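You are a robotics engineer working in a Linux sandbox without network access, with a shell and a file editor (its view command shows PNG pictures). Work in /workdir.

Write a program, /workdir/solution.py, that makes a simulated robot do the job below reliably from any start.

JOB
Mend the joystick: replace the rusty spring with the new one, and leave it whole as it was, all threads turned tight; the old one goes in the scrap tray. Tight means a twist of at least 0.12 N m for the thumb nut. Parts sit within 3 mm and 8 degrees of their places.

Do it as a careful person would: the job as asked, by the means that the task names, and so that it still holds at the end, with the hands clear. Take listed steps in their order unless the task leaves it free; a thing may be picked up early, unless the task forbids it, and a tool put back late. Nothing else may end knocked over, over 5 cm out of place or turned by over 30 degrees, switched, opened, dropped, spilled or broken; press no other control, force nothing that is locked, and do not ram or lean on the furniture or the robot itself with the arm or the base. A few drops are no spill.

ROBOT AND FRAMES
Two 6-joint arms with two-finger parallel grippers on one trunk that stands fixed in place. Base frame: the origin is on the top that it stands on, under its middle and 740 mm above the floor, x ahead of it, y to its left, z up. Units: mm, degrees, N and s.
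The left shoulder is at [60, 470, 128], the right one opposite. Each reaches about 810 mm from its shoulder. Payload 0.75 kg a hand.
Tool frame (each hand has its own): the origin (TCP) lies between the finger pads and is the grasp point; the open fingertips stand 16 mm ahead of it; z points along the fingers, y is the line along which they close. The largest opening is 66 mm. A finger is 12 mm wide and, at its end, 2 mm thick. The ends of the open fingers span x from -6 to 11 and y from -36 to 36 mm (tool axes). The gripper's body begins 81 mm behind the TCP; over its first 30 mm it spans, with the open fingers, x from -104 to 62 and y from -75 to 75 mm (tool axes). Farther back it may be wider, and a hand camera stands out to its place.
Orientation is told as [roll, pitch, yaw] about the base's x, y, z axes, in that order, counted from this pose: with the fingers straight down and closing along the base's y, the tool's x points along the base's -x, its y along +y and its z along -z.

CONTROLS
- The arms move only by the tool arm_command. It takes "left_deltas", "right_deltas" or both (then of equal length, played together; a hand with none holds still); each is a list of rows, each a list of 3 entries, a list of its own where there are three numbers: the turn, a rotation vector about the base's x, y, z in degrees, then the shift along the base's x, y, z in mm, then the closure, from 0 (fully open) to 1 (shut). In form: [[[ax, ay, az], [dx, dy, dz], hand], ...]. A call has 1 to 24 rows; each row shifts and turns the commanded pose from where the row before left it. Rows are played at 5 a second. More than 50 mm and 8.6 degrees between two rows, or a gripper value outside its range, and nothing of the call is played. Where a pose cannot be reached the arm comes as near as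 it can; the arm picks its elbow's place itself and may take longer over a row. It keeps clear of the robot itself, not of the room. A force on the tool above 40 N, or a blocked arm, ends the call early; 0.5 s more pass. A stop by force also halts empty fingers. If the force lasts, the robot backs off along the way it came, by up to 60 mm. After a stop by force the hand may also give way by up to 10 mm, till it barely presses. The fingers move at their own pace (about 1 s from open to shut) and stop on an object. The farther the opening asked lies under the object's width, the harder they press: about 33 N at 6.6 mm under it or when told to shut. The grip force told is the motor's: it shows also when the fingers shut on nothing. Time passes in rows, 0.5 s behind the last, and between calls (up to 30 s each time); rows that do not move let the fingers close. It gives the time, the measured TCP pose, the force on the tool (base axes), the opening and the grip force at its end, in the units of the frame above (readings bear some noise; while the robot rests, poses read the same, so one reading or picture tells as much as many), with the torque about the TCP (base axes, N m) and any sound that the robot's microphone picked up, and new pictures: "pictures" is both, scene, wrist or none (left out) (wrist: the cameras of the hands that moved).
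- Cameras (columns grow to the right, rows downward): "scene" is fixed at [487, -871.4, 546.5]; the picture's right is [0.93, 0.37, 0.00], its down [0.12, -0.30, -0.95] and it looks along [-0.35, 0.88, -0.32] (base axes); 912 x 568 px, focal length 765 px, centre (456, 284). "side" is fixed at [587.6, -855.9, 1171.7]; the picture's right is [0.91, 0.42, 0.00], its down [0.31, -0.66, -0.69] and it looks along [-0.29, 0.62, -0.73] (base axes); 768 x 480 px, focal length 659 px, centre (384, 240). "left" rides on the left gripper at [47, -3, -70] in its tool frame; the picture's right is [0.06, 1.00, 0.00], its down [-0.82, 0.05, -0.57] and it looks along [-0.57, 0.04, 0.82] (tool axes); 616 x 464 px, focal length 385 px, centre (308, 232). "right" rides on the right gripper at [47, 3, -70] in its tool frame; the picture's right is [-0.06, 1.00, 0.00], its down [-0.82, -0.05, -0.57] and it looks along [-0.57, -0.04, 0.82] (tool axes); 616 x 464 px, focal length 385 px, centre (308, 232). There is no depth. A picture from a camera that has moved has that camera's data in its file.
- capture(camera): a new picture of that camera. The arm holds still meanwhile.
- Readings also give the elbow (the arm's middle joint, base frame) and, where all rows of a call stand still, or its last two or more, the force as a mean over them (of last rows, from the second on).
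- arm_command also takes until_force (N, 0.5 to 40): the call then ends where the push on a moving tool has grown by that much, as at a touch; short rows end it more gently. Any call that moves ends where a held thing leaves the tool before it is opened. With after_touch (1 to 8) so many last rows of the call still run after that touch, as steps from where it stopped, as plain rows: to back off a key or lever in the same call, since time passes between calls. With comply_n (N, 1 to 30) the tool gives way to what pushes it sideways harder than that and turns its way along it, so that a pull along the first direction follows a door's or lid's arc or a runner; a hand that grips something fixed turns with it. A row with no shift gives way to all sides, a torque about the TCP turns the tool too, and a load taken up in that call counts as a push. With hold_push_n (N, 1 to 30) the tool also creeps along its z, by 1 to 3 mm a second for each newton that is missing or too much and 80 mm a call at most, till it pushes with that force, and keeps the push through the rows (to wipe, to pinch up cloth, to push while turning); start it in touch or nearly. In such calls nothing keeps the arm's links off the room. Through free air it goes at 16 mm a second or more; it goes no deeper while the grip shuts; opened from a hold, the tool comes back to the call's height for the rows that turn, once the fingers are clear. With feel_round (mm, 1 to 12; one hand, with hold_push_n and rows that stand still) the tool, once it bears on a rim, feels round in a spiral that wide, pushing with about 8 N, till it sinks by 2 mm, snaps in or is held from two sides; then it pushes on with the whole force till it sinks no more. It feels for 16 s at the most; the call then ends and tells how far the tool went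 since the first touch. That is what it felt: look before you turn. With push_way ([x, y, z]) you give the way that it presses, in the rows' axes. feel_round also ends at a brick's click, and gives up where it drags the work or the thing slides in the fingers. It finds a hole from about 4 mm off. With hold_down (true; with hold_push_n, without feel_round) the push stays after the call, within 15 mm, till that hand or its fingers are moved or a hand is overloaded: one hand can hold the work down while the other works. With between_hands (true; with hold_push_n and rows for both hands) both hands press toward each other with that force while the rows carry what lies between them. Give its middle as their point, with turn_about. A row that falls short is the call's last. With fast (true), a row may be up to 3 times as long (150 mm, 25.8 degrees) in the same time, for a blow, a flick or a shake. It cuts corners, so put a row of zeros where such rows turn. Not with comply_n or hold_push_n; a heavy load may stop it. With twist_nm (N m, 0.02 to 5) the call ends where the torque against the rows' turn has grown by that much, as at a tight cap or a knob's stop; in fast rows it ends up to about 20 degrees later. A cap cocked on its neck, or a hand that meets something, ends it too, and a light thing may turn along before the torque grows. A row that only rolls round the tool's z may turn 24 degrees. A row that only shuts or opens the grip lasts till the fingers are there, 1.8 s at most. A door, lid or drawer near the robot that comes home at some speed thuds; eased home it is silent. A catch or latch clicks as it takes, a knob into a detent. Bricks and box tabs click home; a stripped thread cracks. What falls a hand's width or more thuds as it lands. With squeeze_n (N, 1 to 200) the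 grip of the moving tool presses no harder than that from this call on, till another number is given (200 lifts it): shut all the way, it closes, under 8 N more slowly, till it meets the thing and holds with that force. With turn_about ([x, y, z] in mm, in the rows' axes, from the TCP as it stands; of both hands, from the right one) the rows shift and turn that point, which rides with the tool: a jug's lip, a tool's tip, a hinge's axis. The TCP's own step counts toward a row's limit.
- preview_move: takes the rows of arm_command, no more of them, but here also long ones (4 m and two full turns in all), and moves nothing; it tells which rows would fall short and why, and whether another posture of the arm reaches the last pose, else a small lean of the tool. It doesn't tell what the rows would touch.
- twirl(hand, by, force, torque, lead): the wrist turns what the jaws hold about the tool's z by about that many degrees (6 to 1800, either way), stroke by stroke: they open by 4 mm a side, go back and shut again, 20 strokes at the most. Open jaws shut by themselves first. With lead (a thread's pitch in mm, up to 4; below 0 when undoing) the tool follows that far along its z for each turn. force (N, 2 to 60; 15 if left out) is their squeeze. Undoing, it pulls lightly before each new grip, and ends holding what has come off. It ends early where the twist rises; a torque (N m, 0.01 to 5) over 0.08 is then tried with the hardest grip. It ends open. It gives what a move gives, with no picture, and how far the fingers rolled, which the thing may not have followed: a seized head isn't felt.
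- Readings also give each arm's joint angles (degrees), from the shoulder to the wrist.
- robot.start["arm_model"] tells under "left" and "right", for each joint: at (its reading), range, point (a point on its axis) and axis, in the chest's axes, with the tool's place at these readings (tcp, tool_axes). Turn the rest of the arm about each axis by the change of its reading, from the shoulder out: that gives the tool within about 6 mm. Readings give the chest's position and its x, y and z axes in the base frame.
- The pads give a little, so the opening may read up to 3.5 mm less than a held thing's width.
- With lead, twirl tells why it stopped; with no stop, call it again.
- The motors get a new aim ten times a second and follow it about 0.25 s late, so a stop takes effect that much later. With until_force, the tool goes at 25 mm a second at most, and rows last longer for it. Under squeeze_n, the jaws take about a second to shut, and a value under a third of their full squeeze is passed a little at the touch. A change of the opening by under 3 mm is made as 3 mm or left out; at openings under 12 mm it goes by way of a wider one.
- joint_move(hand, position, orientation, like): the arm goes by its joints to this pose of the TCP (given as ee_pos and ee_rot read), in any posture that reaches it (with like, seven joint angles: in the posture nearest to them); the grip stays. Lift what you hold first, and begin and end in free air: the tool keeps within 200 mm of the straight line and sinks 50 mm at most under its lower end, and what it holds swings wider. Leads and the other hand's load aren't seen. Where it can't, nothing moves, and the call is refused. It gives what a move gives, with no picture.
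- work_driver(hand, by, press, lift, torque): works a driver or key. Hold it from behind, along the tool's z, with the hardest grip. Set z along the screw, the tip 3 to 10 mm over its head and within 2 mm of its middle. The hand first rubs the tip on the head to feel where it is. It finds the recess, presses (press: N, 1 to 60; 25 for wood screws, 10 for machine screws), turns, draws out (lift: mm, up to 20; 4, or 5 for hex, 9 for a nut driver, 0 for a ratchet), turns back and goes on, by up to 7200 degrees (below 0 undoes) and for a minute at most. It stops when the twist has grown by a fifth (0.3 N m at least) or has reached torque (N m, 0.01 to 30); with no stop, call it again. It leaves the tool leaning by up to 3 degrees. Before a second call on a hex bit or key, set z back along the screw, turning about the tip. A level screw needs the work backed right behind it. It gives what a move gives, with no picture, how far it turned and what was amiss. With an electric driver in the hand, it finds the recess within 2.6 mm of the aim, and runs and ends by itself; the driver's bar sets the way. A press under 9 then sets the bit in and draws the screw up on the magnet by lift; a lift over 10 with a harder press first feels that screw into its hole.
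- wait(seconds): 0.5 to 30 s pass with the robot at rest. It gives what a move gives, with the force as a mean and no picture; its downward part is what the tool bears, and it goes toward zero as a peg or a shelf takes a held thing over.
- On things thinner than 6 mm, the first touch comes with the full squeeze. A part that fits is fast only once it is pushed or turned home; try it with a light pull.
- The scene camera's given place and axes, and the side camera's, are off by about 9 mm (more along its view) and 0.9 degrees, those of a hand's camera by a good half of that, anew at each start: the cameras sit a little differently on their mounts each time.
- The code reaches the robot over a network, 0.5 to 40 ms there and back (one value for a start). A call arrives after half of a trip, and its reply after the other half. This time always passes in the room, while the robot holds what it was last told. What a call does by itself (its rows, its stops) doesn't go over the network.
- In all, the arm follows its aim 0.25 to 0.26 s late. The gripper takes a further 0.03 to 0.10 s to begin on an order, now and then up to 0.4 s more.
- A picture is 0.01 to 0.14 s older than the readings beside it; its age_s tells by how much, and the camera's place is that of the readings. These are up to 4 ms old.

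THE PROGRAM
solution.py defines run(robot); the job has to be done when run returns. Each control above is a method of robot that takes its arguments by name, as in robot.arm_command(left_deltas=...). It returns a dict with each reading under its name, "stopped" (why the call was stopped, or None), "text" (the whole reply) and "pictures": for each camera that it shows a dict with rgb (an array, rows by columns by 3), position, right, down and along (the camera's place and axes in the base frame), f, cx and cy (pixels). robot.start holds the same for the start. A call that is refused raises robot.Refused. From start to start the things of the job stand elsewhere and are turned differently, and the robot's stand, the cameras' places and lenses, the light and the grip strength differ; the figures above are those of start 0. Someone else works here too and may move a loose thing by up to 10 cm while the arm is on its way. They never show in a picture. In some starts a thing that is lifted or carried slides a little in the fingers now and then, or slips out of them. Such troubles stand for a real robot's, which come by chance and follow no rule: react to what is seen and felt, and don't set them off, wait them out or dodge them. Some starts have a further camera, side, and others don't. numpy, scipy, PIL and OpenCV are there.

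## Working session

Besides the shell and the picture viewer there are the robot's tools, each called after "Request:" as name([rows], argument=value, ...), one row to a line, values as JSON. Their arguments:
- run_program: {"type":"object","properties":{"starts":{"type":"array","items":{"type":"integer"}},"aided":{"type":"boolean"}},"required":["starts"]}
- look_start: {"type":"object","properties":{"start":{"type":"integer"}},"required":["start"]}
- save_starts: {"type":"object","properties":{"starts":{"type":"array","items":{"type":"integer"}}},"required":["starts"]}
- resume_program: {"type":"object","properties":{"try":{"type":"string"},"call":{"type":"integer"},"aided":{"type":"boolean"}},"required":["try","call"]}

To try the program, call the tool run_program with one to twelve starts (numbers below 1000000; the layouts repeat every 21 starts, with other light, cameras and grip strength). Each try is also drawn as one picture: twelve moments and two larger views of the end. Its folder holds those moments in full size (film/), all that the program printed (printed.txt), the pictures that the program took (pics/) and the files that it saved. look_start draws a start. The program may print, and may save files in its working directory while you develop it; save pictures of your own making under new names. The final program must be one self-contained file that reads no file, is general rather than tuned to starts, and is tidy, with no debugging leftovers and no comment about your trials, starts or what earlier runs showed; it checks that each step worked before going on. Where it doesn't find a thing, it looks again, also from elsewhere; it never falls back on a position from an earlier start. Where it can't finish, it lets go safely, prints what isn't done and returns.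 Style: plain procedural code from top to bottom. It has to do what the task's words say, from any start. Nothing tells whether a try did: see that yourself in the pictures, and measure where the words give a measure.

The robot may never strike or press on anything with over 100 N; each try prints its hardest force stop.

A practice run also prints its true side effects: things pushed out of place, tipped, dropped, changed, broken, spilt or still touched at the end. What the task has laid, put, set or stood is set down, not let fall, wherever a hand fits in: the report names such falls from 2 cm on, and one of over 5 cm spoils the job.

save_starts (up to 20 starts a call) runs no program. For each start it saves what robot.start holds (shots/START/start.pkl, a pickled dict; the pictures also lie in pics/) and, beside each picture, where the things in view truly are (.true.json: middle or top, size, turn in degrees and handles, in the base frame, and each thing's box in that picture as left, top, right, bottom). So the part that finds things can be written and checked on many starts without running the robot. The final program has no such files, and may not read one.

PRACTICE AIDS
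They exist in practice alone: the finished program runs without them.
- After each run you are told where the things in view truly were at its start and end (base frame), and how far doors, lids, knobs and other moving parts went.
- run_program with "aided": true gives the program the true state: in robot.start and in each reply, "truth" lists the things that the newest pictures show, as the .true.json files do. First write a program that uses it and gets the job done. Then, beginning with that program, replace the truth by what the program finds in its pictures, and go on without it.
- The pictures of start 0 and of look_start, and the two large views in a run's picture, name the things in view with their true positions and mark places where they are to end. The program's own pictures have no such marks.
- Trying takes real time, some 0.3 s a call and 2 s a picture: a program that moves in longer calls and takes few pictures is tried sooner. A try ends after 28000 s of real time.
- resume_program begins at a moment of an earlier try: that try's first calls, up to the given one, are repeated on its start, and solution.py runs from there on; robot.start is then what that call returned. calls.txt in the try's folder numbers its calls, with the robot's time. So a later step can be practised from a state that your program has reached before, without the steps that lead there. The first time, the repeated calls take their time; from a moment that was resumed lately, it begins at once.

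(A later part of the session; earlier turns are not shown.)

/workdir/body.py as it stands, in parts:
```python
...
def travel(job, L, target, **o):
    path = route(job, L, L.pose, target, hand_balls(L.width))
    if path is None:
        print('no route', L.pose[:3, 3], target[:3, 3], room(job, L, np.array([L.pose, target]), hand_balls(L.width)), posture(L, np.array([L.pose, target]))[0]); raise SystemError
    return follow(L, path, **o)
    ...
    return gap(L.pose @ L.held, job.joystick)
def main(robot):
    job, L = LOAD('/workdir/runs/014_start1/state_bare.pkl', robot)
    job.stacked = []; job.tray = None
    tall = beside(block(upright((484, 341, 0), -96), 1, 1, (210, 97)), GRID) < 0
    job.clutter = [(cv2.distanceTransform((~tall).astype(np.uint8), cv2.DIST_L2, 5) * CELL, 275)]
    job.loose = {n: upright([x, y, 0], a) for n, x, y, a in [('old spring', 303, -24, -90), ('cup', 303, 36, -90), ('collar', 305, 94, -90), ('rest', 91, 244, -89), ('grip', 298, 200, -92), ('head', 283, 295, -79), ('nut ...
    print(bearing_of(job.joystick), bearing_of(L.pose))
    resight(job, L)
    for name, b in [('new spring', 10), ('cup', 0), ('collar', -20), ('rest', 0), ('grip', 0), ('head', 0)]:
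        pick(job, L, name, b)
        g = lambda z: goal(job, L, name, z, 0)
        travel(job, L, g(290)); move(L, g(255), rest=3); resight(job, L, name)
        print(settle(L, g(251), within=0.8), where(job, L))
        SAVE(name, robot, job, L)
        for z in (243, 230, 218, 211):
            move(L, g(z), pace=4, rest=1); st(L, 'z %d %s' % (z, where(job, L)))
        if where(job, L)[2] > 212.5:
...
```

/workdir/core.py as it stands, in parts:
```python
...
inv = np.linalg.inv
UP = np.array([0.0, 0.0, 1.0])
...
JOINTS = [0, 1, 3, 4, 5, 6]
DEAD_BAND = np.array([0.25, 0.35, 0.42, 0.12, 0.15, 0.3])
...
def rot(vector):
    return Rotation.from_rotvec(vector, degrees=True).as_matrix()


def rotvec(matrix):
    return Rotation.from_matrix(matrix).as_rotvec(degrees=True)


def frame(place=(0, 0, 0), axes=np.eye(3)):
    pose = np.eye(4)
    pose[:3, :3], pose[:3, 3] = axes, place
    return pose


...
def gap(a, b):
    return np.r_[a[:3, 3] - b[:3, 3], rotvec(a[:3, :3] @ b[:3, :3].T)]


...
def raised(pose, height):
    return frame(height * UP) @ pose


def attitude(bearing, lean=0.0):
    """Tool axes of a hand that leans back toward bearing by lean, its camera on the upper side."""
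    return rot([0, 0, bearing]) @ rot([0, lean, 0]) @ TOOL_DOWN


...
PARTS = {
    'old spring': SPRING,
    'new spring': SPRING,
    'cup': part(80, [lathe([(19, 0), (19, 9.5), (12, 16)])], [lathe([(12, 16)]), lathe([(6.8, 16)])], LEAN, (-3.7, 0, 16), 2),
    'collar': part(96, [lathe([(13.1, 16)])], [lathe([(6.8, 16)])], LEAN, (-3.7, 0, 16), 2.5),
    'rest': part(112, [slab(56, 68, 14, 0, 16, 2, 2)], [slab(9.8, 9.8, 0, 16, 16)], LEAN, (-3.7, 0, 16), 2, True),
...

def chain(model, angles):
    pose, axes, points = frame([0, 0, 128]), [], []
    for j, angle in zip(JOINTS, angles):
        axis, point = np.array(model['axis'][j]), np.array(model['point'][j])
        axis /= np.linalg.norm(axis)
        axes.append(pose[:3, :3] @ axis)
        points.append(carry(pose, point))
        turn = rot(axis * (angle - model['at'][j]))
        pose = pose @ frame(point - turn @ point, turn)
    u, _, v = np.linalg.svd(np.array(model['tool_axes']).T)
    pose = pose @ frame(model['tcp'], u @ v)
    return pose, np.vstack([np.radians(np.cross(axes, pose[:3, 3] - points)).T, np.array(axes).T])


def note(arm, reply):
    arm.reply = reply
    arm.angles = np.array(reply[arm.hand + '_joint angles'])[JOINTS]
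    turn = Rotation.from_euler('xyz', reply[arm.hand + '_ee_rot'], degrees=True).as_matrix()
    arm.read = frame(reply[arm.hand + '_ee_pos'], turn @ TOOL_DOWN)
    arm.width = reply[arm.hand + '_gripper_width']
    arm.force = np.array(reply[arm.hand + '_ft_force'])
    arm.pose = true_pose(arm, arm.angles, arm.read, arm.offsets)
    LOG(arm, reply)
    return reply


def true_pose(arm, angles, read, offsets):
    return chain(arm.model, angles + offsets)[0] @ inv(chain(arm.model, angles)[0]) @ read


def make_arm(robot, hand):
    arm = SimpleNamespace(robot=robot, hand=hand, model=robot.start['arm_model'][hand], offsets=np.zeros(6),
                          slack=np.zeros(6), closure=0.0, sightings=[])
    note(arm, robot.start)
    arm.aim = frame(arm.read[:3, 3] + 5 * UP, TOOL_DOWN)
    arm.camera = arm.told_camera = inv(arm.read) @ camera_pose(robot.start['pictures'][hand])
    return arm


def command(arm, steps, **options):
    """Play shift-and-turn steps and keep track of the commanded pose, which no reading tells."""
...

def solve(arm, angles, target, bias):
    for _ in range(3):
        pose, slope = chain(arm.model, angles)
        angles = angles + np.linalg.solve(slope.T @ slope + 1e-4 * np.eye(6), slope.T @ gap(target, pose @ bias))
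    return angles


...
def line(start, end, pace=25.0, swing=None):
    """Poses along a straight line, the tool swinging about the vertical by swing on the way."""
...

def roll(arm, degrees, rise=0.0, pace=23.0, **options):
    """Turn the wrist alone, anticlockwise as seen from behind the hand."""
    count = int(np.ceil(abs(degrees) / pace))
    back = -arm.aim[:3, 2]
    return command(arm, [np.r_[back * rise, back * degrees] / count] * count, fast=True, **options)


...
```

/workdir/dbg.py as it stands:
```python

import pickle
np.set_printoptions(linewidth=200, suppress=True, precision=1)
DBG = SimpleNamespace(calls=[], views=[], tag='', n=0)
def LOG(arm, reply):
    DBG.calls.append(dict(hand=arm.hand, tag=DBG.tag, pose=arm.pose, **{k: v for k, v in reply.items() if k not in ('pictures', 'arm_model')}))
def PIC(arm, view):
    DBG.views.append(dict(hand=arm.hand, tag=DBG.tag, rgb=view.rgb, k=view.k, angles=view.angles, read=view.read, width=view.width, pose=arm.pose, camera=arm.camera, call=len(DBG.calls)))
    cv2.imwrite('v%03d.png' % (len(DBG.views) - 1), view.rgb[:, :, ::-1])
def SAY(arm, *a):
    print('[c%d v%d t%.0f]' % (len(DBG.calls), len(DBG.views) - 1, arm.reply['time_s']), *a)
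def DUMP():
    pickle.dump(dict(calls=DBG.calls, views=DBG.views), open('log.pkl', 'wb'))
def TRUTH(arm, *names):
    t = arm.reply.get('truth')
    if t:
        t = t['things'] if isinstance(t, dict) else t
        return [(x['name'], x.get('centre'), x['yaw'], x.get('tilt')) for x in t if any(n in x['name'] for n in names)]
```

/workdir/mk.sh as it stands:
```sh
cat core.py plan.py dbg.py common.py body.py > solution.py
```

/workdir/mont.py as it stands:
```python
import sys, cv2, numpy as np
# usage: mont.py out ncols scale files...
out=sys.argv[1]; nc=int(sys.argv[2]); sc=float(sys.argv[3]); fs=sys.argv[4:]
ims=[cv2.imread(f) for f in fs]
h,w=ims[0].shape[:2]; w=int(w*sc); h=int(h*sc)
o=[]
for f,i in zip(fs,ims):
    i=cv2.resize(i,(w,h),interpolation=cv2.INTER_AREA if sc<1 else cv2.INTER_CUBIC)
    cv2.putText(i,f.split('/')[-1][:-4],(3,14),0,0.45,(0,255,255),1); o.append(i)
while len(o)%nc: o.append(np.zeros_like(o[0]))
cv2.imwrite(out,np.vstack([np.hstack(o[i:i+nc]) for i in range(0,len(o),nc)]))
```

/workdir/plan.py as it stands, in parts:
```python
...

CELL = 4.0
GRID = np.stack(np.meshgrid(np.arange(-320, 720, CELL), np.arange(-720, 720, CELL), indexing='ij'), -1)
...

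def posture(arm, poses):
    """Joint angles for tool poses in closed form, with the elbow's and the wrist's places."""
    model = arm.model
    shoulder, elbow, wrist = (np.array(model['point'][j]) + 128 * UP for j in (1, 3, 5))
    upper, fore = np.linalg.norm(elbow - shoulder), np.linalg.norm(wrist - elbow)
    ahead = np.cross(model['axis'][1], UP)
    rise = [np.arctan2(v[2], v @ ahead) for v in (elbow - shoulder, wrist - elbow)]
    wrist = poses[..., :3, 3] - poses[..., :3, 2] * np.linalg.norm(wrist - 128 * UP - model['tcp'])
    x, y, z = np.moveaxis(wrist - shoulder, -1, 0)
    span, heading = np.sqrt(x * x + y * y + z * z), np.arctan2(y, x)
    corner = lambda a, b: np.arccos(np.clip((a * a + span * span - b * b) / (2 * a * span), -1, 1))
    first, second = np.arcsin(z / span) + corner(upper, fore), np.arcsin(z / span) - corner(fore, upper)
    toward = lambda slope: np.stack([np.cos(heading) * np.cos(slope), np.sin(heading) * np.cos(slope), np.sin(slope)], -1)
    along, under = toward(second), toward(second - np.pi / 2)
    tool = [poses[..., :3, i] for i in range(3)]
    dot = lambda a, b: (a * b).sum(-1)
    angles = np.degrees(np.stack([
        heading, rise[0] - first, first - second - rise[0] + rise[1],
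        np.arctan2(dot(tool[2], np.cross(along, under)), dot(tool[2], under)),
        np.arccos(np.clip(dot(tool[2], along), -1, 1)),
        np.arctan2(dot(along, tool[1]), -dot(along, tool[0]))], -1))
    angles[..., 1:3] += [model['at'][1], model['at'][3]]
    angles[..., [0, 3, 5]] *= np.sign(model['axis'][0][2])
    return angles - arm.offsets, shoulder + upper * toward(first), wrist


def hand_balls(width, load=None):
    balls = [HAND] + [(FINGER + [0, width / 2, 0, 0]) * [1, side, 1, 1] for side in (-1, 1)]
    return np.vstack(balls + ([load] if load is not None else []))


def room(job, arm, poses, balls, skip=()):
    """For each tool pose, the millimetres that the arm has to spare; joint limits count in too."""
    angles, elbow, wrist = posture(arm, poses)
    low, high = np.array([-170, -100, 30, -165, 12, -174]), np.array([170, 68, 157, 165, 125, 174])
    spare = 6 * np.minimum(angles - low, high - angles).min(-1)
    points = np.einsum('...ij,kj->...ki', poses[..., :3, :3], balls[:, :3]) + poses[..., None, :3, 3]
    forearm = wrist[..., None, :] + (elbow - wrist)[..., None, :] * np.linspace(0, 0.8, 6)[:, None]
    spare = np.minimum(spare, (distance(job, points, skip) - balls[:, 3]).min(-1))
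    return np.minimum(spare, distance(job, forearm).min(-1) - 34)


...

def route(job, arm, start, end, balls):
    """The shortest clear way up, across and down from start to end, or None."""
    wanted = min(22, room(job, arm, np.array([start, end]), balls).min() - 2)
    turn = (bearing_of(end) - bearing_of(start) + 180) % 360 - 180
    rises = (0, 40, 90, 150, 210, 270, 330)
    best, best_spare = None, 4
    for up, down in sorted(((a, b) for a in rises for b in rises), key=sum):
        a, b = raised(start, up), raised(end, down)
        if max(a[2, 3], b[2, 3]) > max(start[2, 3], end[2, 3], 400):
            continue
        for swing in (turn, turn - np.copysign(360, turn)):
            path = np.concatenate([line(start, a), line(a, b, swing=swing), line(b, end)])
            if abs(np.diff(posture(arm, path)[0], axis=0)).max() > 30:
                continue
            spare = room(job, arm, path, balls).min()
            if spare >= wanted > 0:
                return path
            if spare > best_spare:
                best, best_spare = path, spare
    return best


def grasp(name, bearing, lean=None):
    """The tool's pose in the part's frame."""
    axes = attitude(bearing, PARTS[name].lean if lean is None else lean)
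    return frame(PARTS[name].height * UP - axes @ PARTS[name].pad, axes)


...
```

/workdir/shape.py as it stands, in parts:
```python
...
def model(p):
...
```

```bash
cd /workdir && python - <<'E'
s=open('core.py').read()
s=s.replace('''    pose = np.eye(4)
    pose[:3, :3], pose[:3, 3] = axes, place
    return pose
''','''    pose = np.zeros(np.broadcast_shapes(np.shape(place)[:-1], np.shape(axes)[:-2]) + (4, 4))
    pose[..., :3, :3], pose[..., :3, 3], pose[..., 3, 3] = axes, place, 1
    return pose
''')
s=s.replace('''    return np.r_[a[:3, 3] - b[:3, 3], rotvec(a[:3, :3] @ b[:3, :3].T)]
''','''    turn = a[..., :3, :3] @ np.swapaxes(b[..., :3, :3], -1, -2)
    return np.concatenate([a[..., :3, 3] - b[..., :3, 3], rotvec(turn)], -1)
''')
a=s.index("def chain(model"); b=s.index("def note(arm")
s=s[:a]+'''def chain(model, angles):
    """The tool's poses at these joint angles."""
    pose = frame(128 * UP)
    for j, angle in zip(JOINTS, np.moveaxis(angles, -1, 0)):
        axis, point = np.array(model['axis'][j]), np.array(model['point'][j])
        turn = rot(np.multiply.outer(angle - model['at'][j], axis / np.linalg.norm(axis)))
        pose = pose @ frame(point - turn @ point, turn)
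    u, _, v = np.linalg.svd(np.array(model['tool_axes']).T)
    return pose @ frame(model['tcp'], u @ v)


def posture(model, poses):
    """Joint angles for tool poses in closed form, with the elbow's and the wrist's places."""
    shoulder, elbow, wrist = (np.array(model['point'][j]) + 128 * UP for j in (1, 3, 5))
    upper, fore = np.linalg.norm(elbow - shoulder), np.linalg.norm(wrist - elbow)
    ahead = np.cross(model['axis'][1], UP)
    rise = [np.arctan2(v[2], v @ ahead) for v in (elbow - shoulder, wrist - elbow)]
    wrist = poses[..., :3, 3] - poses[..., :3, 2] * np.linalg.norm(wrist - 128 * UP - model['tcp'])
    x, y, z = np.moveaxis(wrist - shoulder, -1, 0)
    span, heading = np.sqrt(x * x + y * y + z * z), np.arctan2(y, x)
    corner = lambda a, b: np.arccos(np.clip((a * a + span * span - b * b) / (2 * a * span), -1, 1))
    first, second = np.arcsin(z / span) + corner(upper, fore), np.arcsin(z / span) - corner(fore, upper)
    toward = lambda slope: np.stack([np.cos(heading) * np.cos(slope), np.sin(heading) * np.cos(slope), np.sin(slope)], -1)
    along, under = toward(second), toward(second - np.pi / 2)
    tool = [poses[..., :3, i] for i in range(3)]
    dot = lambda a, b: (a * b).sum(-1)
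    angles = np.degrees(np.stack([
        heading, rise[0] - first, first - second - rise[0] + rise[1],
        np.arctan2(dot(tool[2], np.cross(along, under)), dot(tool[2], under)),
        np.arccos(np.clip(dot(tool[2], along), -1, 1)),
        np.arctan2(dot(along, tool[1]), -dot(along, tool[0]))], -1))
    angles[..., 1:3] += [model['at'][1], model['at'][3]]
    angles[..., [0, 3, 5]] *= np.sign(model['axis'][0][2])
    return angles, shoulder + upper * toward(first), wrist


def solve(model, poses):
    angles = posture(model, poses)[0]
    return angles + wrap(angles - posture(model, chain(model, angles))[0])


'''+s[b:]
s=s.replace("chain(arm.model, angles + offsets)[0] @ inv(chain(arm.model, angles)[0]) @ read","chain(arm.model, angles + offsets) @ inv(chain(arm.model, angles)) @ read")
a=s.index("def solve(arm, angles, target"); b=s.index("def roll(arm")
s=s[:a]+'''def line(start, end, pace=25.0):
    way = gap(end, start)
    count = int(np.ceil(max(np.linalg.norm(way[:3]) / pace, np.linalg.norm(way[3:]) / 7, 1)))
    share = np.arange(1, count + 1)[:, None] / count
    return frame(start[:3, 3] + share * way[:3], rot(share * way[3:]) @ start[:3, :3])


def sweep(model, start, end):
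    """Poses on the way that turns all joints evenly."""
    poses = chain(model, np.linspace(*solve(model, np.array([start, end])), 150))
    steps = gap(poses[1:], poses[:-1])
    rows = np.cumsum(np.maximum(np.linalg.norm(steps[:, :3], axis=1) / 28, np.linalg.norm(steps[:, 3:], axis=1) / 5.5))
    return poses[1:][np.searchsorted(rows, np.linspace(0, rows[-1], int(rows[-1]) + 2)[1:] - 1e-9).clip(0, 148)]


def follow(arm, path, rest=0, **options):
    """Take the true tool pose along a path, with the joints' friction fed forward."""
    bias = inv(chain(arm.model, arm.angles)) @ arm.read
    lead = lambda: wrap(solve(arm.model, arm.aim @ inv(bias)) - arm.angles)
    sag, slack, last, aims = lead() - arm.slack, arm.slack, arm.angles, [arm.aim]
    for angles in solve(arm.model, path @ inv(bias)) - arm.offsets:
        turning = np.clip((angles - last) / 0.08, -1, 1)
        slack, last = slack + abs(turning) * (np.sign(turning) * DEAD_BAND - slack), angles
        aims.append(chain(arm.model, angles + sag + slack) @ bias)
    command(arm, list(gap(np.array(aims[1:]), np.array(aims[:-1]))) + [np.zeros(6)] * rest, **options)
    bias = inv(chain(arm.model, arm.angles)) @ arm.read
    arm.slack = np.clip(lead() - sag, -DEAD_BAND, DEAD_BAND)
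    return gap(path[-1], arm.pose)


def move(arm, target, pace=25.0, rest=0, **options):
    return follow(arm, line(arm.pose, target, pace), rest, **options)


'''+s[b:]
s=s.replace('''def attitude(''','''def wrap(angle):
    return (angle + 180) % 360 - 180


def bearing_of(pose):
    return np.degrees(np.arctan2(-pose[0, 1], pose[1, 1]))


def attitude(''')
open('core.py','w').write(s)
p=open('plan.py').read()
p=p.replace(p[p.index("def posture("):p.index("def hand_balls(")],"")
p=p.replace("posture(arm, poses)","posture(arm.model, poses)")
a=p.index("def route("); b=p.index("def grasp(")
p=p[:a]+'''def route(job, arm, start, end, balls):
    """The shortest clear way up, across and down from start to end, or None."""
    spare = lambda path: room(job, arm, path, balls).min()
    wanted = min(22, spare(np.array([start, end])) - 2)
    rises = [[h for h in (0, 30, 70, 120, 180, 240, 300) if h == 0 or pose[2, 3] + h < 420
              and spare(line(pose, raised(pose, h))) > min(wanted, 8)] for pose in (start, end)]
    best, best_spare = None, 4
    for lift in (0, 80, 160):
        for up, down in sorted(((a, b) for a in rises[0] for b in rises[1]), key=sum):
            a, b = raised(start, up), raised(end, down)
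            across = sweep(arm.model, a, b)
            if lift:
                middle = raised(across[len(across) // 2], lift)
                across = np.concatenate([sweep(arm.model, a, middle), sweep(arm.model, middle, b)])
            path = np.concatenate([line(start, a), across, line(b, end)])
            if spare(path) >= wanted > 0:
                return path
            if spare(path) > best_spare:
                best, best_spare = path, spare(path)
    return best


'''+p[b:]
open('plan.py','w').write(p)
s=open('body.py').read()
s=s.replace("posture(L, ","posture(L.model, ")
open('body.py','w').write(s)
E
cat > tmp/t5.py <<'E'
exec(open('/workdir/lay.py').read())
for s in (1,5,9):
  rb=SimpleNamespace(start=pickle.load(open(f'/workdir/shots/{s}/start.pkl','rb')))
  for h in ('left','right'):
    L=make_arm(rb,h); print([L.model['range'][j] for j in JOINTS], L.angles)
    a=np.random.uniform([-90,-30,30,-100,15,-170],[90,60,150,100,120,170],(500,6))
    print(abs(wrap(solve(L.model,chain(L.model,a))-a)).max(0)*1000, gap(chain(L.model,L.angles),L.read))
E
python tmp/t5.py; sh mk.sh
```

```text
[[-175.0, 175.0], [-104.0, 70.0], [2.0, 178.0], [-175.0, 175.0], [-105.0, 126.0], [-175.0, 175.0]] [ 35.2 -18.6  82.2   0.  117.4  35.1]
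[179933.5  15074.4     15.  173174.7  11220.5  23109.1] [-0.1  0.2  0.1 -0.  -0.  -0.1]
[[-175.0, 175.0], [-104.0, 70.0], [2.0, 178.0], [-175.0, 175.0], [-105.0, 126.0], [-175.0, 175.0]] [ -0.2 -19.   91.1   0.  109.    0.2]
[179932.2  12335.5     20.5 178596.6  28754.8  22955.3] [ 0.1 -0.1 -0.3 -0.   0.1  0.1]
[[-175.0, 175.0], [-104.0, 70.0], [2.0, 178.0], [-175.0, 175.0], [-105.0, 126.0], [-175.0, 175.0]] [ 48.8   2.1  60.4   0.1 118.6  48.7]
[179989.3   7146.      21.4 178495.2  16685.6  25778.4] [ 0.3 -0.1  0.1 -0.   0.   0.1]
[[-175.0, 175.0], [-104.0, 70.0], [2.0, 178.0], [-175.0, 175.0], [-105.0, 126.0], [-175.0, 175.0]] [  0.2 -19.1  91.2  -0.1 109.    0.3]
[179944.5  13419.       8.4 176334.2  25870.9  23495.1] [-0.   0.2 -0.2 -0.   0.   0. ]
[[-175.0, 175.0], [-104.0, 70.0], [2.0, 178.0], [-175.0, 175.0], [-105.0, 126.0], [-175.0, 175.0]] [ 35.2 -17.4  81.2  -0.1 117.3  35. ]
[179964.3  10499.9      2.7 179884.5  25348.7  35304.6] [ 0.1 -0.2  0.1  0.  -0.1 -0. ]
[[-175.0, 175.0], [-104.0, 70.0], [2.0, 178.0], [-175.0, 175.0], [-105.0, 126.0], [-175.0, 175.0]] [  0.  -19.1  91.2  -0.1 109.   -0.3]
[179980.8  13086.1      6.7 178390.2  29937.2  41442.2] [-0.1  0.1  0.1  0.  -0.   0. ]
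```

Request:
resume_program(try="014_start1", call=314, aided=true)

```text
start 1: the program crashed; ended at 493 s after 35 calls; force stops 0; side effects: none; picture: runs/019_start1/film.png
truly, at the start (base frame, mm): new spring middle [22.0, 248.0, 15.0], turned -38.0 degrees; spring cup middle [150.0, 100.0, 88.0], turned -90.0 degrees; spacer collar middle [150.0, 100.0, 104.0], turned -90.0 degrees; hand rest middle [150.0, 100.0, 120.0], turned -90.0 degrees; rubber grip middle [150.0, 100.0, 158.0], turned -90.0 degrees; stick head middle [148.0, 100.0, 204.0], turned -90.0 degrees; thumb nut middle [150.0, 100.0, 229.0], turned -90.0 degrees; end cap middle [150.0, 100.0, 246.0], turned -90.0 degrees; rusty spring middle [150.0, 100.0, 65.0], turned -90.0 degrees; scrap top [80.0, -200.0, 4.0], turned -90.0 degrees; pliers middle [453.0, -443.0, 8.0], turned -75.0 degrees; joystick leaflet middle [484.0, 341.0, 133.0], turned -96.0 degrees; torch middle [600.0, -400.0, 22.0], turned -100.0 degrees; joystick base middle [150.0, 100.0, 123.0], turned -90.0 degrees
truly, at the end (base frame, mm): new spring middle [151.0, 103.0, 65.0], turned 141.0 degrees; spring cup middle [306.0, 36.0, 8.0], turned -19.0 degrees; spacer collar middle [308.0, 94.0, 8.0], turned -28.0 degrees; hand rest middle [93.0, 244.0, 8.0], turned -89.0 degrees; rubber grip middle [300.0, 200.0, 30.0], turned -92.0 degrees; stick head middle [285.0, 295.0, 16.0], turned -79.0 degrees; thumb nut middle [219.0, 306.0, 8.0], turned -108.0 degrees; rusty spring middle [305.0, -24.0, 15.0], turned -29.0 degrees; scrap top [80.0, -200.0, 4.0], turned -90.0 degrees; joystick base middle [152.0, 101.0, 123.0], turned -89.0 degrees; pliers middle [453.0, -443.0, 8.0], turned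 -75.0 degrees; scrap tray middle [80.0, -200.0, 13.0], turned -90.0 degrees; torch middle [600.0, -400.0, 22.0], turned -100.0 degrees
OINT new spring call 331
[c14 v3 t470] z 243 [ -0.3  -0.5 243.1  -0.   -0.2 -91.5] p [158.6 101.6 268.8] F [ 7.5 -9.8  2.8] T [0.06, 0.08, -0.01] w 28.4  
[c15 v3 t472] z 230 [ -0.1   0.1 229.8  -0.1  -0.3 -91.5] p [158.7 102.2 255.5] F [  5.4 -11.1   3.7] T [0.06, 0.13, 0.04] w 28.4  
[c16 v3 t473] z 218 [  0.2   0.9 216.8   0.1  -0.2 -91.6] p [159.1 102.9 242.5] F [ 3.2 -6.   3. ] T [0.08, 0.13, 0.05] w 28.4  
[c17 v3 t474] z 211 [ -0.5   0.6 209.9  -0.   -0.  -91.3] p [158.4 102.6 235.6] F [ 3.6 -6.5  3. ] T [0.09, 0.03, 0.01] w 28.4  
[c18 v4 t476] z 184 [ -1.1   2.3 185.6  -0.1  -0.4 -91.3] p [157.7 104.5 211.3] F [ 1.1 -2.4  3.3] T [0.07, 0.07, 0.06] w 28.4  
[c19 v4 t478] z 159 [ -1.3   2.4 157.   -0.1   0.1 -91.4] p [157.7 104.4 182.7] F [ 1.  -1.6  3.4] T [0.06, 0.12, 0.03] w 28.4  
[c20 v4 t480] z 134 [ -1.3   2.3 131.4   0.1   0.6 -91.5] p [157.8 104.1 157. ] F [ 1.5 -1.3  3.8] T [0.08, 0.14, 0.03] w 28.4  
[c21 v4 t482] z 109 [ -2.1   3.  106.5   0.1   0.7 -91.5] p [157.  104.8 132.2] F [ 1.4 -0.9  3.3] T [0.08, 0.13, 0.09] w 28.4  
[c22 v4 t483] z 84 [ -2.2   3.8  82.4  -0.    0.6 -91.6] p [156.9 105.6 108. ] F [ 1.  -1.9  3.2] T [0.07, 0.13, 0.08] w 28.4  
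[c23 v4 t485] z 59 [ -2.    4.   58.   -0.2   0.6 -91.6] p [157.1 105.9  83.6] F [ 1.3 -0.7  2.6] T [0.06, 0.11, 0.07] w 28.4  
[c24 v4 t486] z 49 [ -0.3   1.5  50.   -0.1  -0.2 -91.8] p [158.6 103.5  75.7] F [1.1 0.6 7. ] T [0.26, 0.1, -0.07] w 28.4  
  resight q 0.86 [-0.  -0.1  0.5 -0.   0.1  0.1]
    truth [('new spring', [151.0, 103.0, 65.0], 141.0, 0), ('spring cup', [306.0, 36.0, 8.0], -19.0, 0), ('rusty spring', [305.0, -24.0, 15.0], -29.0, 0), ('joystick base', [152.0, 101.0, 123.0], -89.0, 0)]
Traceback (most recent call last):
  File "solution.py", line 682, in run
    try: main(Counted(robot))
         ~~~~^^^^^^^^^^^^^^^^
  File "solution.py", line 759, in main
    pick(job, L, name, b)
    ~~~~^^^^^^^^^^^^^^^^^
  File "solution.py", line 733, in pick
    P = job.loose[name]; gs = table_grasps(job, L, name, [PARTS[name].lean]); G = gs[0][0] if not PARTS[name].keyed else grasp(name, 90); print('grasp', name, bearing_of(P @ G), gs and gs[0][1])
                                                                                  ~~^^^
IndexError: list index out of range
```

```bash
cd /workdir && head -20 runs/019_start1/printed.txt; python mont.py tmp/m.png 2 0.6 runs/019_start1/o00[1-5].png; python - <<'E'
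s=open('body.py').read()
s=s.replace("def main(robot):","_room = room\ndef room(job, arm, poses, balls, skip=()):\n    return _room(job, arm, poses, balls, skip)\ndef main(robot):")
open('body.py','w').write(s)
E
sed -i 's/np.array(\[-170, -100, 30, -165, 12, -174\]), np.array(\[170, 68, 157, 165, 125, 174\])/LOW, HIGH/' plan.py; sed -i 's/^CELL = 4.0/LOW, HIGH = np.array([-170, -100, 30, -165, 12, -174]), np.array([170, 68, 157, 165, 125, 174])\nCELL = 4.0/' plan.py; sed -i 's/    low, high = LOW, HIGH//; s/np.minimum(angles - low, high - angles)/np.minimum(angles - LOW, HIGH - angles)/' plan.py; sed -i 's/^def main(robot):/def main(robot):\n    LOW[2] = 10; HIGH[1] = 72/' body.py; sh mk.sh
```

```text
-88.8240113570368 0.05880080900828494
  resight q 0.56 [ 1.3  3.8  0.7  0.1  0.1 -0.7]
grasp new spring 180.0 29.554350696297533
  see new spring q 0.68 [-3.1  0.4 -0.6  0.  -0.  -0. ]
[ 0.8  0.5  0.3  0.1 -0.2  0.1]
[c8 v1 t454] new spring p [  8.8 247.9  24.7] F [-2.7 -0.4  1.7] T [-0.05, -0.04, 0.11] w 28.4  
  see new spring q 0.78 [ 0.3 -0.2 -0.5 -0.1 -0.4 -0. ]
  see new spring q 0.80 [ 0.  -0.1 -0.4  0.2  0.3 -0.3]
  resight q 0.92 [ 0.1 -4.4  0.1 -0.  -0.   0.5]
[ 0.4 -0.2  0.5 -0.3 -0.1 -0.2] [ -0.4   0.3 250.5   0.2   0.2 -91.2]
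CHECKPOINT new spring call 331
[c14 v3 t470] z 243 [ -0.3  -0.5 243.1  -0.   -0.2 -91.5] p [158.6 101.6 268.8] F [ 7.5 -9.8  2.8] T [0.06, 0.08, -0.01] w 28.4  
[c15 v3 t472] z 230 [ -0.1   0.1 229.8  -0.1  -0.3 -91.5] p [158.7 102.2 255.5] F [  5.4 -11.1   3.7] T [0.06, 0.13, 0.04] w 28.4  
[c16 v3 t473] z 218 [  0.2   0.9 216.8   0.1  -0.2 -91.6] p [159.1 102.9 242.5] F [ 3.2 -6.   3. ] T [0.08, 0.13, 0.05] w 28.4  
[c17 v3 t474] z 211 [ -0.5   0.6 209.9  -0.   -0.  -91.3] p [158.4 102.6 235.6] F [ 3.6 -6.5  3. ] T [0.09, 0.03, 0.01] w 28.4  
[c18 v4 t476] z 184 [ -1.1   2.3 185.6  -0.1  -0.4 -91.3] p [157.7 104.5 211.3] F [ 1.1 -2.4  3.3] T [0.07, 0.07, 0.06] w 28.4  
[c19 v4 t478] z 159 [ -1.3   2.4 157.   -0.1   0.1 -91.4] p [157.7 104.4 182.7] F [ 1.  -1.6  3.4] T [0.06, 0.12, 0.03] w 28.4  
[c20 v4 t480] z 134 [ -1.3   2.3 131.4   0.1   0.6 -91.5] p [157.8 104.1 157. ] F [ 1.5 -1.3  3.8] T [0.08, 0.14, 0.03] w 28.4  
[c21 v4 t482] z 109 [ -2.1   3.  106.5   0.1   0.7 -91.5] p [157.  104.8 132.2] F [ 1.4 -0.9  3.3] T [0.08, 0.13, 0.09] w 28.4  
[c22 v4 t483] z 84 [ -2.2   3.8  82.4  -0.    0.6 -91.6] p [156.9 105.6 108. ] F [ 1.  -1.9  3.2] T [0.07, 0.13, 0.08] w 28.4  
```

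View /workdir/tmp/m.png

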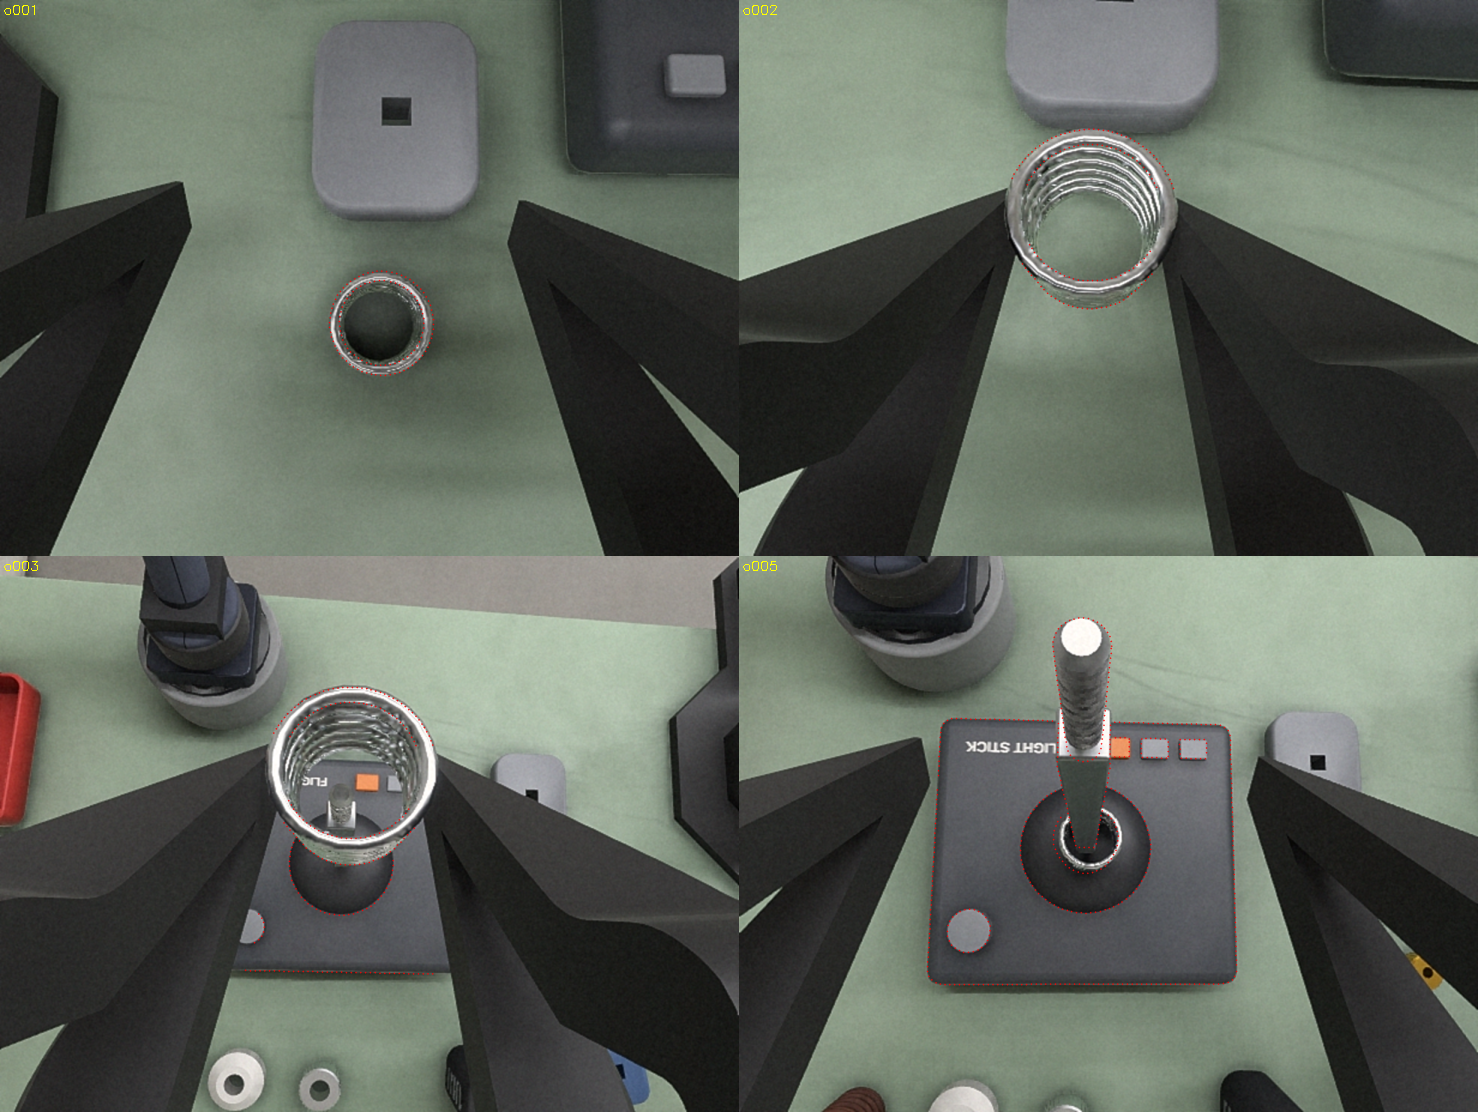

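Request:
resume_program(try="014_start1", call=314, aided=true)

```text
start 1: the program crashed; ended at 494 s after 36 calls; force stops 0; side effects: none; picture: runs/020_start1/film.png
truly, at the start (base frame, mm): new spring middle [22.0, 248.0, 15.0], turned -38.0 degrees; spring cup middle [150.0, 100.0, 88.0], turned -90.0 degrees; spacer collar middle [150.0, 100.0, 104.0], turned -90.0 degrees; hand rest middle [150.0, 100.0, 120.0], turned -90.0 degrees; rubber grip middle [150.0, 100.0, 158.0], turned -90.0 degrees; stick head middle [148.0, 100.0, 204.0], turned -90.0 degrees; thumb nut middle [150.0, 100.0, 229.0], turned -90.0 degrees; end cap middle [150.0, 100.0, 246.0], turned -90.0 degrees; rusty spring middle [150.0, 100.0, 65.0], turned -90.0 degrees; scrap top [80.0, -200.0, 4.0], turned -90.0 degrees; pliers middle [453.0, -443.0, 8.0], turned -75.0 degrees; joystick leaflet middle [484.0, 341.0, 133.0], turned -96.0 degrees; torch middle [600.0, -400.0, 22.0], turned -100.0 degrees; joystick base middle [150.0, 100.0, 123.0], turned -90.0 degrees
truly, at the end (base frame, mm): new spring middle [148.0, 104.0, 65.0], turned 138.0 degrees; spring cup middle [306.0, 36.0, 8.0], turned -19.0 degrees; spacer collar middle [308.0, 94.0, 8.0], turned -28.0 degrees; hand rest middle [93.0, 244.0, 8.0], turned -89.0 degrees; rubber grip middle [300.0, 200.0, 30.0], turned -92.0 degrees; stick head middle [285.0, 295.0, 16.0], turned -79.0 degrees; thumb nut middle [219.0, 306.0, 8.0], turned -108.0 degrees; rusty spring middle [305.0, -24.0, 15.0], turned -29.0 degrees; scrap top [80.0, -200.0, 4.0], turned -90.0 degrees; joystick base middle [152.0, 101.0, 123.0], turned -89.0 degrees; pliers middle [453.0, -443.0, 8.0], turned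 -75.0 degrees; scrap tray middle [80.0, -200.0, 13.0], turned -90.0 degrees; torch middle [600.0, -400.0, 22.0], turned -100.0 degrees
T new spring call 332
[c15 v3 t471] z 243 [  0.2  -1.2 243.   -0.1  -0.4 -91.7] p [156.5 100.7 270. ] F [  6.8 -10.1   3.4] T [0.07, 0.11, -0.02] w 28.1  
[c16 v3 t472] z 230 [  0.2   0.2 230.    0.2  -0.2 -91.6] p [156.4 102.  257.1] F [  6.3 -10.    3.2] T [0.08, 0.08, 0.0] w 28.1  
[c17 v3 t474] z 218 [ -0.    0.2 218.3   0.1  -0.2 -91.6] p [156.2 102.  245.3] F [ 2.4 -4.2  3.8] T [0.14, 0.06, 0.02] w 28.1  
[c18 v3 t475] z 211 [ -0.4   0.5 210.4  -0.1  -0.2 -91.7] p [155.9 102.4 237.4] F [ 1.5 -5.2  2.7] T [0.08, 0.14, 0.02] w 28.1  
[c19 v4 t477] z 185 [ -0.5   1.6 186.1   0.2  -0.4 -91.3] p [155.7 103.6 213.1] F [ 0.4 -2.8  3.1] T [0.06, 0.14, 0.0] w 28.1  
[c20 v4 t479] z 160 [ -0.9   1.8 158.    0.1   0.3 -91.4] p [155.4 103.5 184.9] F [ 1.1 -1.5  3.4] T [0.09, 0.16, 0.02] w 28.1  
[c21 v4 t481] z 135 [ -1.5   2.9 130.5   0.2   0.5 -91.4] p [154.9 104.6 157.5] F [ 1.4 -2.6  3.1] T [0.09, 0.06, 0.01] w 28.1  
[c22 v4 t483] z 110 [ -1.    3.6 107.9   0.1   0.5 -91.8] p [155.5 105.2 134.9] F [ 1.6 -1.6  3. ] T [0.08, 0.07, 0.04] w 28.1  
[c23 v4 t484] z 85 [ -1.8   3.7  83.5   0.1   0.4 -91.8] p [154.6 105.3 110.5] F [ 1.2 -0.7  3.5] T [0.1, 0.04, 0.06] w 28.1  
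[c24 v4 t486] z 60 [ -2.8   3.2  57.5   0.2   1.  -91.5] p [153.7 104.6  84.4] F [ 1.8 -0.4  3. ] T [0.11, 0.09, 0.01] w 28.1  
[c25 v4 t487] z 49 [ -2.6   2.3  50.2  -0.4   0.6 -91.8] p [154.  104.1  77.1] F [-0.6 -0.2  6.7] T [0.2, -0.08, 0.04] w 28.1  
  resight q 0.85 [ 0.6 -0.4  0.6  0.  -0.  -0.7]
    truth [('new spring', [148.0, 104.0, 65.0], 138.0, 0), ('spring cup', [306.0, 36.0, 8.0], -19.0, 0), ('rusty spring', [305.0, -24.0, 15.0], -29.0, 0), ('joystick base', [152.0, 101.0, 123.0], -89.0, 0)]
Traceback (most recent call last):
  File "solution.py", line 683, in run
    try: main(Counted(robot))
         ~~~~^^^^^^^^^^^^^^^^
  File "solution.py", line 764, in main
    pick(job, L, name, b)
    ~~~~^^^^^^^^^^^^^^^^^
  File "solution.py", line 734, in pick
    P = job.loose[name]; gs = table_grasps(job, L, name, [PARTS[name].lean]); G = gs[0][0] if not PARTS[name].keyed else grasp(name, 90); print('grasp', name, bearing_of(P @ G), gs and gs[0][1])
                                                                                  ~~^^^
IndexError: list index out of range
```

```bash
cd /workdir && python - <<'E'
s=open('core.py').read()
s=s.replace('''    arm.slack = np.clip(lead() - sag, -DEAD_BAND, DEAD_BAND)
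''','''    left = np.clip(lead() - sag, -DEAD_BAND, DEAD_BAND)
    arm.slack = left + 0.5 * (slack - left) * (abs(arm.angles - first) > 0.3)
''').replace("sag, slack, last, aims = lead() - arm.slack, arm.slack, arm.angles, [arm.aim]","first = last = arm.angles\n    sag, slack, aims = lead() - arm.slack, arm.slack, [arm.aim]")
open('core.py','w').write(s)
s=open('body.py').read()
s=s.replace("    return _room(job, arm, poses, balls, skip)","    return _room(job, arm, poses, balls, list(skip) + ['cup', 'collar', 'old spring'])")
s=s.replace("G = gs[0][0] if not PARTS[name].keyed else grasp(name, 90)","G = grasp(name, b - bearing_of(P)) if not PARTS[name].keyed else grasp(name, 90)")
s=s.replace("('new spring', 10), ('cup', 0), ('collar', -20)","('new spring', 180), ('cup', 20), ('collar', 20)")
open('body.py','w').write(s)
E
sh mk.sh
```

```text
(no output)
```

Request:
resume_program(try="014_start1", call=314, aided=true)

```text
start 1: the program crashed; ended at 495 s after 36 calls; force stops 0; side effects: none; picture: runs/021_start1/film.png
truly, at the start (base frame, mm): new spring middle [22.0, 248.0, 15.0], turned -38.0 degrees; spring cup middle [150.0, 100.0, 88.0], turned -90.0 degrees; spacer collar middle [150.0, 100.0, 104.0], turned -90.0 degrees; hand rest middle [150.0, 100.0, 120.0], turned -90.0 degrees; rubber grip middle [150.0, 100.0, 158.0], turned -90.0 degrees; stick head middle [148.0, 100.0, 204.0], turned -90.0 degrees; thumb nut middle [150.0, 100.0, 229.0], turned -90.0 degrees; end cap middle [150.0, 100.0, 246.0], turned -90.0 degrees; rusty spring middle [150.0, 100.0, 65.0], turned -90.0 degrees; scrap top [80.0, -200.0, 4.0], turned -90.0 degrees; pliers middle [453.0, -443.0, 8.0], turned -75.0 degrees; joystick leaflet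 middle [484.0, 341.0, 133.0], turned -96.0 degrees; torch middle [600.0, -400.0, 22.0], turned -100.0 degrees; joystick base middle [150.0, 100.0, 123.0], turned -90.0 degrees
truly, at the end (base frame, mm): new spring middle [151.0, 101.0, 65.0], turned 138.0 degrees; spring cup middle [306.0, 36.0, 8.0], turned -19.0 degrees; spacer collar middle [308.0, 94.0, 8.0], turned -28.0 degrees; hand rest middle [93.0, 244.0, 8.0], turned -89.0 degrees; rubber grip middle [300.0, 200.0, 30.0], turned -92.0 degrees; stick head middle [285.0, 295.0, 16.0], turned -79.0 degrees; thumb nut middle [219.0, 306.0, 8.0], turned -108.0 degrees; rusty spring middle [305.0, -24.0, 15.0], turned -29.0 degrees; scrap top [80.0, -200.0, 4.0], turned -90.0 degrees; joystick base middle [152.0, 101.0, 123.0], turned -89.0 degrees; pliers middle [453.0, -443.0, 8.0], turned -75.0 degrees; scrap tray middle [80.0, -200.0, 13.0], turned -90.0 degrees; torch middle [600.0, -400.0, 22.0], turned -100.0 degrees
2] F [ 3.  -4.3  3.3] T [0.06, 0.11, 0.02] w 28.1  
[c17 v3 t474] z 211 [ -0.6   1.  211.2   0.   -0.1 -91.8] p [157.9 102.8 237.5] F [ 3.2 -4.3  3.1] T [0.08, 0.09, 0.03] w 28.1  
[c18 v4 t476] z 186 [ -0.1   1.5 186.7   0.2  -0.3 -92. ] p [158.3 103.4 213.1] F [ 1.2 -1.3  3.7] T [0.07, 0.12, 0.04] w 28.1  
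[c19 v4 t478] z 161 [ -1.4   0.9 160.4   0.    0.4 -92.2] p [157.3 102.5 186.6] F [ 1.1 -1.5  3.4] T [0.09, 0.08, 0.02] w 28.1  
[c20 v4 t480] z 136 [ -0.6   0.3 136.2  -0.1  -0.2 -92.3] p [157.9 102.1 162.5] F [ 0.8 -1.3  4. ] T [0.08, 0.14, 0.03] w 28.1  
[c21 v4 t482] z 111 [ -0.9   0.8 110.3   0.1  -0.3 -92. ] p [157.5 102.7 136.7] F [ 0.9 -1.7  3.3] T [0.06, 0.13, 0.07] w 28.1  
[c22 v4 t484] z 86 [ -0.3   1.1  85.4  -0.    0.4 -92.2] p [158.4 102.8 111.7] F [ 0.4 -2.3  3.2] T [0.1, 0.07, 0.05] w 28.1  
[c23 v4 t486] z 61 [ -0.1   0.7  60.8   0.    0.4 -92. ] p [158.5 102.4  87. ] F [ 1.2 -0.7  2.7] T [0.14, -0.01, -0.02] w 28.1  
[c24 v4 t487] z 49 [  0.5  -0.1  50.1   0.1  -0.3 -91.7] p [158.9 101.9  76.5] F [ 3.1 -2.7  5.9] T [0.22, 0.03, -0.06] w 28.1  
  resight q 0.86 [ 0.2  0.1  0.5  0.  -0.1 -1. ]
    truth [('new spring', [151.0, 101.0, 65.0], 138.0, 0), ('spring cup', [306.0, 36.0, 8.0], -19.0, 0), ('rusty spring', [305.0, -24.0, 15.0], -29.0, 0), ('joystick base', [152.0, 101.0, 123.0], -89.0, 0)]
grasp cup 20.000000000000004 []
no route [163.5  99.9 292.1] [310.9  38.9  66.1] [ 31.2 -34. ] [[ 57.   16.   66.3  39.9 116.7  69.2]
 [ 45.2  45.   62.2  39.2  93.8  60.4]]
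Traceback (most recent call last):
  File "solution.py", line 685, in run
    try: main(Counted(robot))
         ~~~~^^^^^^^^^^^^^^^^
  File "solution.py", line 766, in main
    pick(job, L, name, b)
    ~~~~^^^^^^^^^^^^^^^^^
  File "solution.py", line 738, in pick
    travel(job, L, raised(t, 50), rest=3)
    ~~~~~~^^^^^^^^^^^^^^^^^^^^^^^^^^^^^^^
  File "solution.py", line 733, in travel
    print('no route', L.pose[:3, 3], target[:3, 3], room(job, L, np.array([L.pose, target]), hand_balls(L.width)), posture(L.model, np.array([L.pose, target]))[0]); raise SystemError
                                                                                                                                                                     ^^^^^^^^^^^^^^^^^
SystemError
```

```bash
cd /workdir && cut -c1-190 $(ls -d runs/*|tail -1)/printed.txt | head -70
```

```text
-88.8240113570368 0.05880080900828494
  resight q 0.56 [ 0.9  3.8  0.9  0.1  0.  -0.6]
grasp new spring 180.0 29.554350696297533
  see new spring q 0.67 [-3.1  0.5 -1.1  0.   0.   0. ]
[ 0.7  0.7 -0.4  0.3  0.   0.1]
[c7 v1 t453] new spring p [  8.5 248.1  25. ] F [-2.1 -0.8  2.4] T [-0.01, -0.01, 0.07] w 28.6  
  see new spring q 0.79 [ 0.2 -0.1 -0.6 -0.5 -0.5 -0. ]
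  see new spring q 0.79 [-0.7  0.1 -0.5  0.2  0.8 -0.1]
  resight q 0.85 [-0.5 -4.7 -0.  -0.  -0.   1.5]
[-0.2  0.2 -0.3  0.1  0.1 -0.1] [  0.2  -0.3 251.3  -0.   -0.2 -92. ]
CHECKPOINT new spring call 331
[c14 v3 t470] z 243 [  0.9  -0.4 244.5   0.1  -0.7 -91.9] p [159.3 101.6 270.9] F [ 6.9 -9.1  3. ] T [0.07, 0.08, 0.0] w 28.1  
[c15 v3 t472] z 230 [  0.    1.1 230.8   0.   -0.  -92. ] p [158.5 102.9 257.1] F [ 2.7 -6.   4. ] T [0.1, 0.07, 0.04] w 28.1  
[c16 v3 t473] z 218 [ -0.4   0.5 217.9  -0.1   0.  -91.9] p [158.1 102.4 244.2] F [ 3.  -4.3  3.3] T [0.06, 0.11, 0.02] w 28.1  
[c17 v3 t474] z 211 [ -0.6   1.  211.2   0.   -0.1 -91.8] p [157.9 102.8 237.5] F [ 3.2 -4.3  3.1] T [0.08, 0.09, 0.03] w 28.1  
[c18 v4 t476] z 186 [ -0.1   1.5 186.7   0.2  -0.3 -92. ] p [158.3 103.4 213.1] F [ 1.2 -1.3  3.7] T [0.07, 0.12, 0.04] w 28.1  
[c19 v4 t478] z 161 [ -1.4   0.9 160.4   0.    0.4 -92.2] p [157.3 102.5 186.6] F [ 1.1 -1.5  3.4] T [0.09, 0.08, 0.02] w 28.1  
[c20 v4 t480] z 136 [ -0.6   0.3 136.2  -0.1  -0.2 -92.3] p [157.9 102.1 162.5] F [ 0.8 -1.3  4. ] T [0.08, 0.14, 0.03] w 28.1  
[c21 v4 t482] z 111 [ -0.9   0.8 110.3   0.1  -0.3 -92. ] p [157.5 102.7 136.7] F [ 0.9 -1.7  3.3] T [0.06, 0.13, 0.07] w 28.1  
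[c22 v4 t484] z 86 [ -0.3   1.1  85.4  -0.    0.4 -92.2] p [158.4 102.8 111.7] F [ 0.4 -2.3  3.2] T [0.1, 0.07, 0.05] w 28.1  
[c23 v4 t486] z 61 [ -0.1   0.7  60.8   0.    0.4 -92. ] p [158.5 102.4  87. ] F [ 1.2 -0.7  2.7] T [0.14, -0.01, -0.02] w 28.1  
[c24 v4 t487] z 49 [  0.5  -0.1  50.1   0.1  -0.3 -91.7] p [158.9 101.9  76.5] F [ 3.1 -2.7  5.9] T [0.22, 0.03, -0.06] w 28.1  
  resight q 0.86 [ 0.2  0.1  0.5  0.  -0.1 -1. ]
    truth [('new spring', [151.0, 101.0, 65.0], 138.0, 0), ('spring cup', [306.0, 36.0, 8.0], -19.0, 0), ('rusty spring', [305.0, -24.0, 15.0], -29.0, 0), ('joystick base', [152.0, 101.0, 12
grasp cup 20.000000000000004 []
no route [163.5  99.9 292.1] [310.9  38.9  66.1] [ 31.2 -34. ] [[ 57.   16.   66.3  39.9 116.7  69.2]
 [ 45.2  45.   62.2  39.2  93.8  60.4]]
Traceback (most recent call last):
  File "solution.py", line 685, in run
    try: main(Counted(robot))
         ~~~~^^^^^^^^^^^^^^^^
  File "solution.py", line 766, in main
    pick(job, L, name, b)
    ~~~~^^^^^^^^^^^^^^^^^
  File "solution.py", line 738, in pick
    travel(job, L, raised(t, 50), rest=3)
    ~~~~~~^^^^^^^^^^^^^^^^^^^^^^^^^^^^^^^
  File "solution.py", line 733, in travel
    print('no route', L.pose[:3, 3], target[:3, 3], room(job, L, np.array([L.pose, target]), hand_balls(L.width)), posture(L.model, np.array([L.pose, target]))[0]); raise SystemError
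                                                                                                                                                                     ^^^^^^^^^^^^^^^^^
SystemError
```

```bash
cd /workdir && sed -i 's/block(upright((484, 341, 0), -96), 1, 1, (210, 97))/block(upright((584, 441, 0), -96), 1, 1, (210, 97))/' body.py && sh mk.sh
```

```text
(no output)
```

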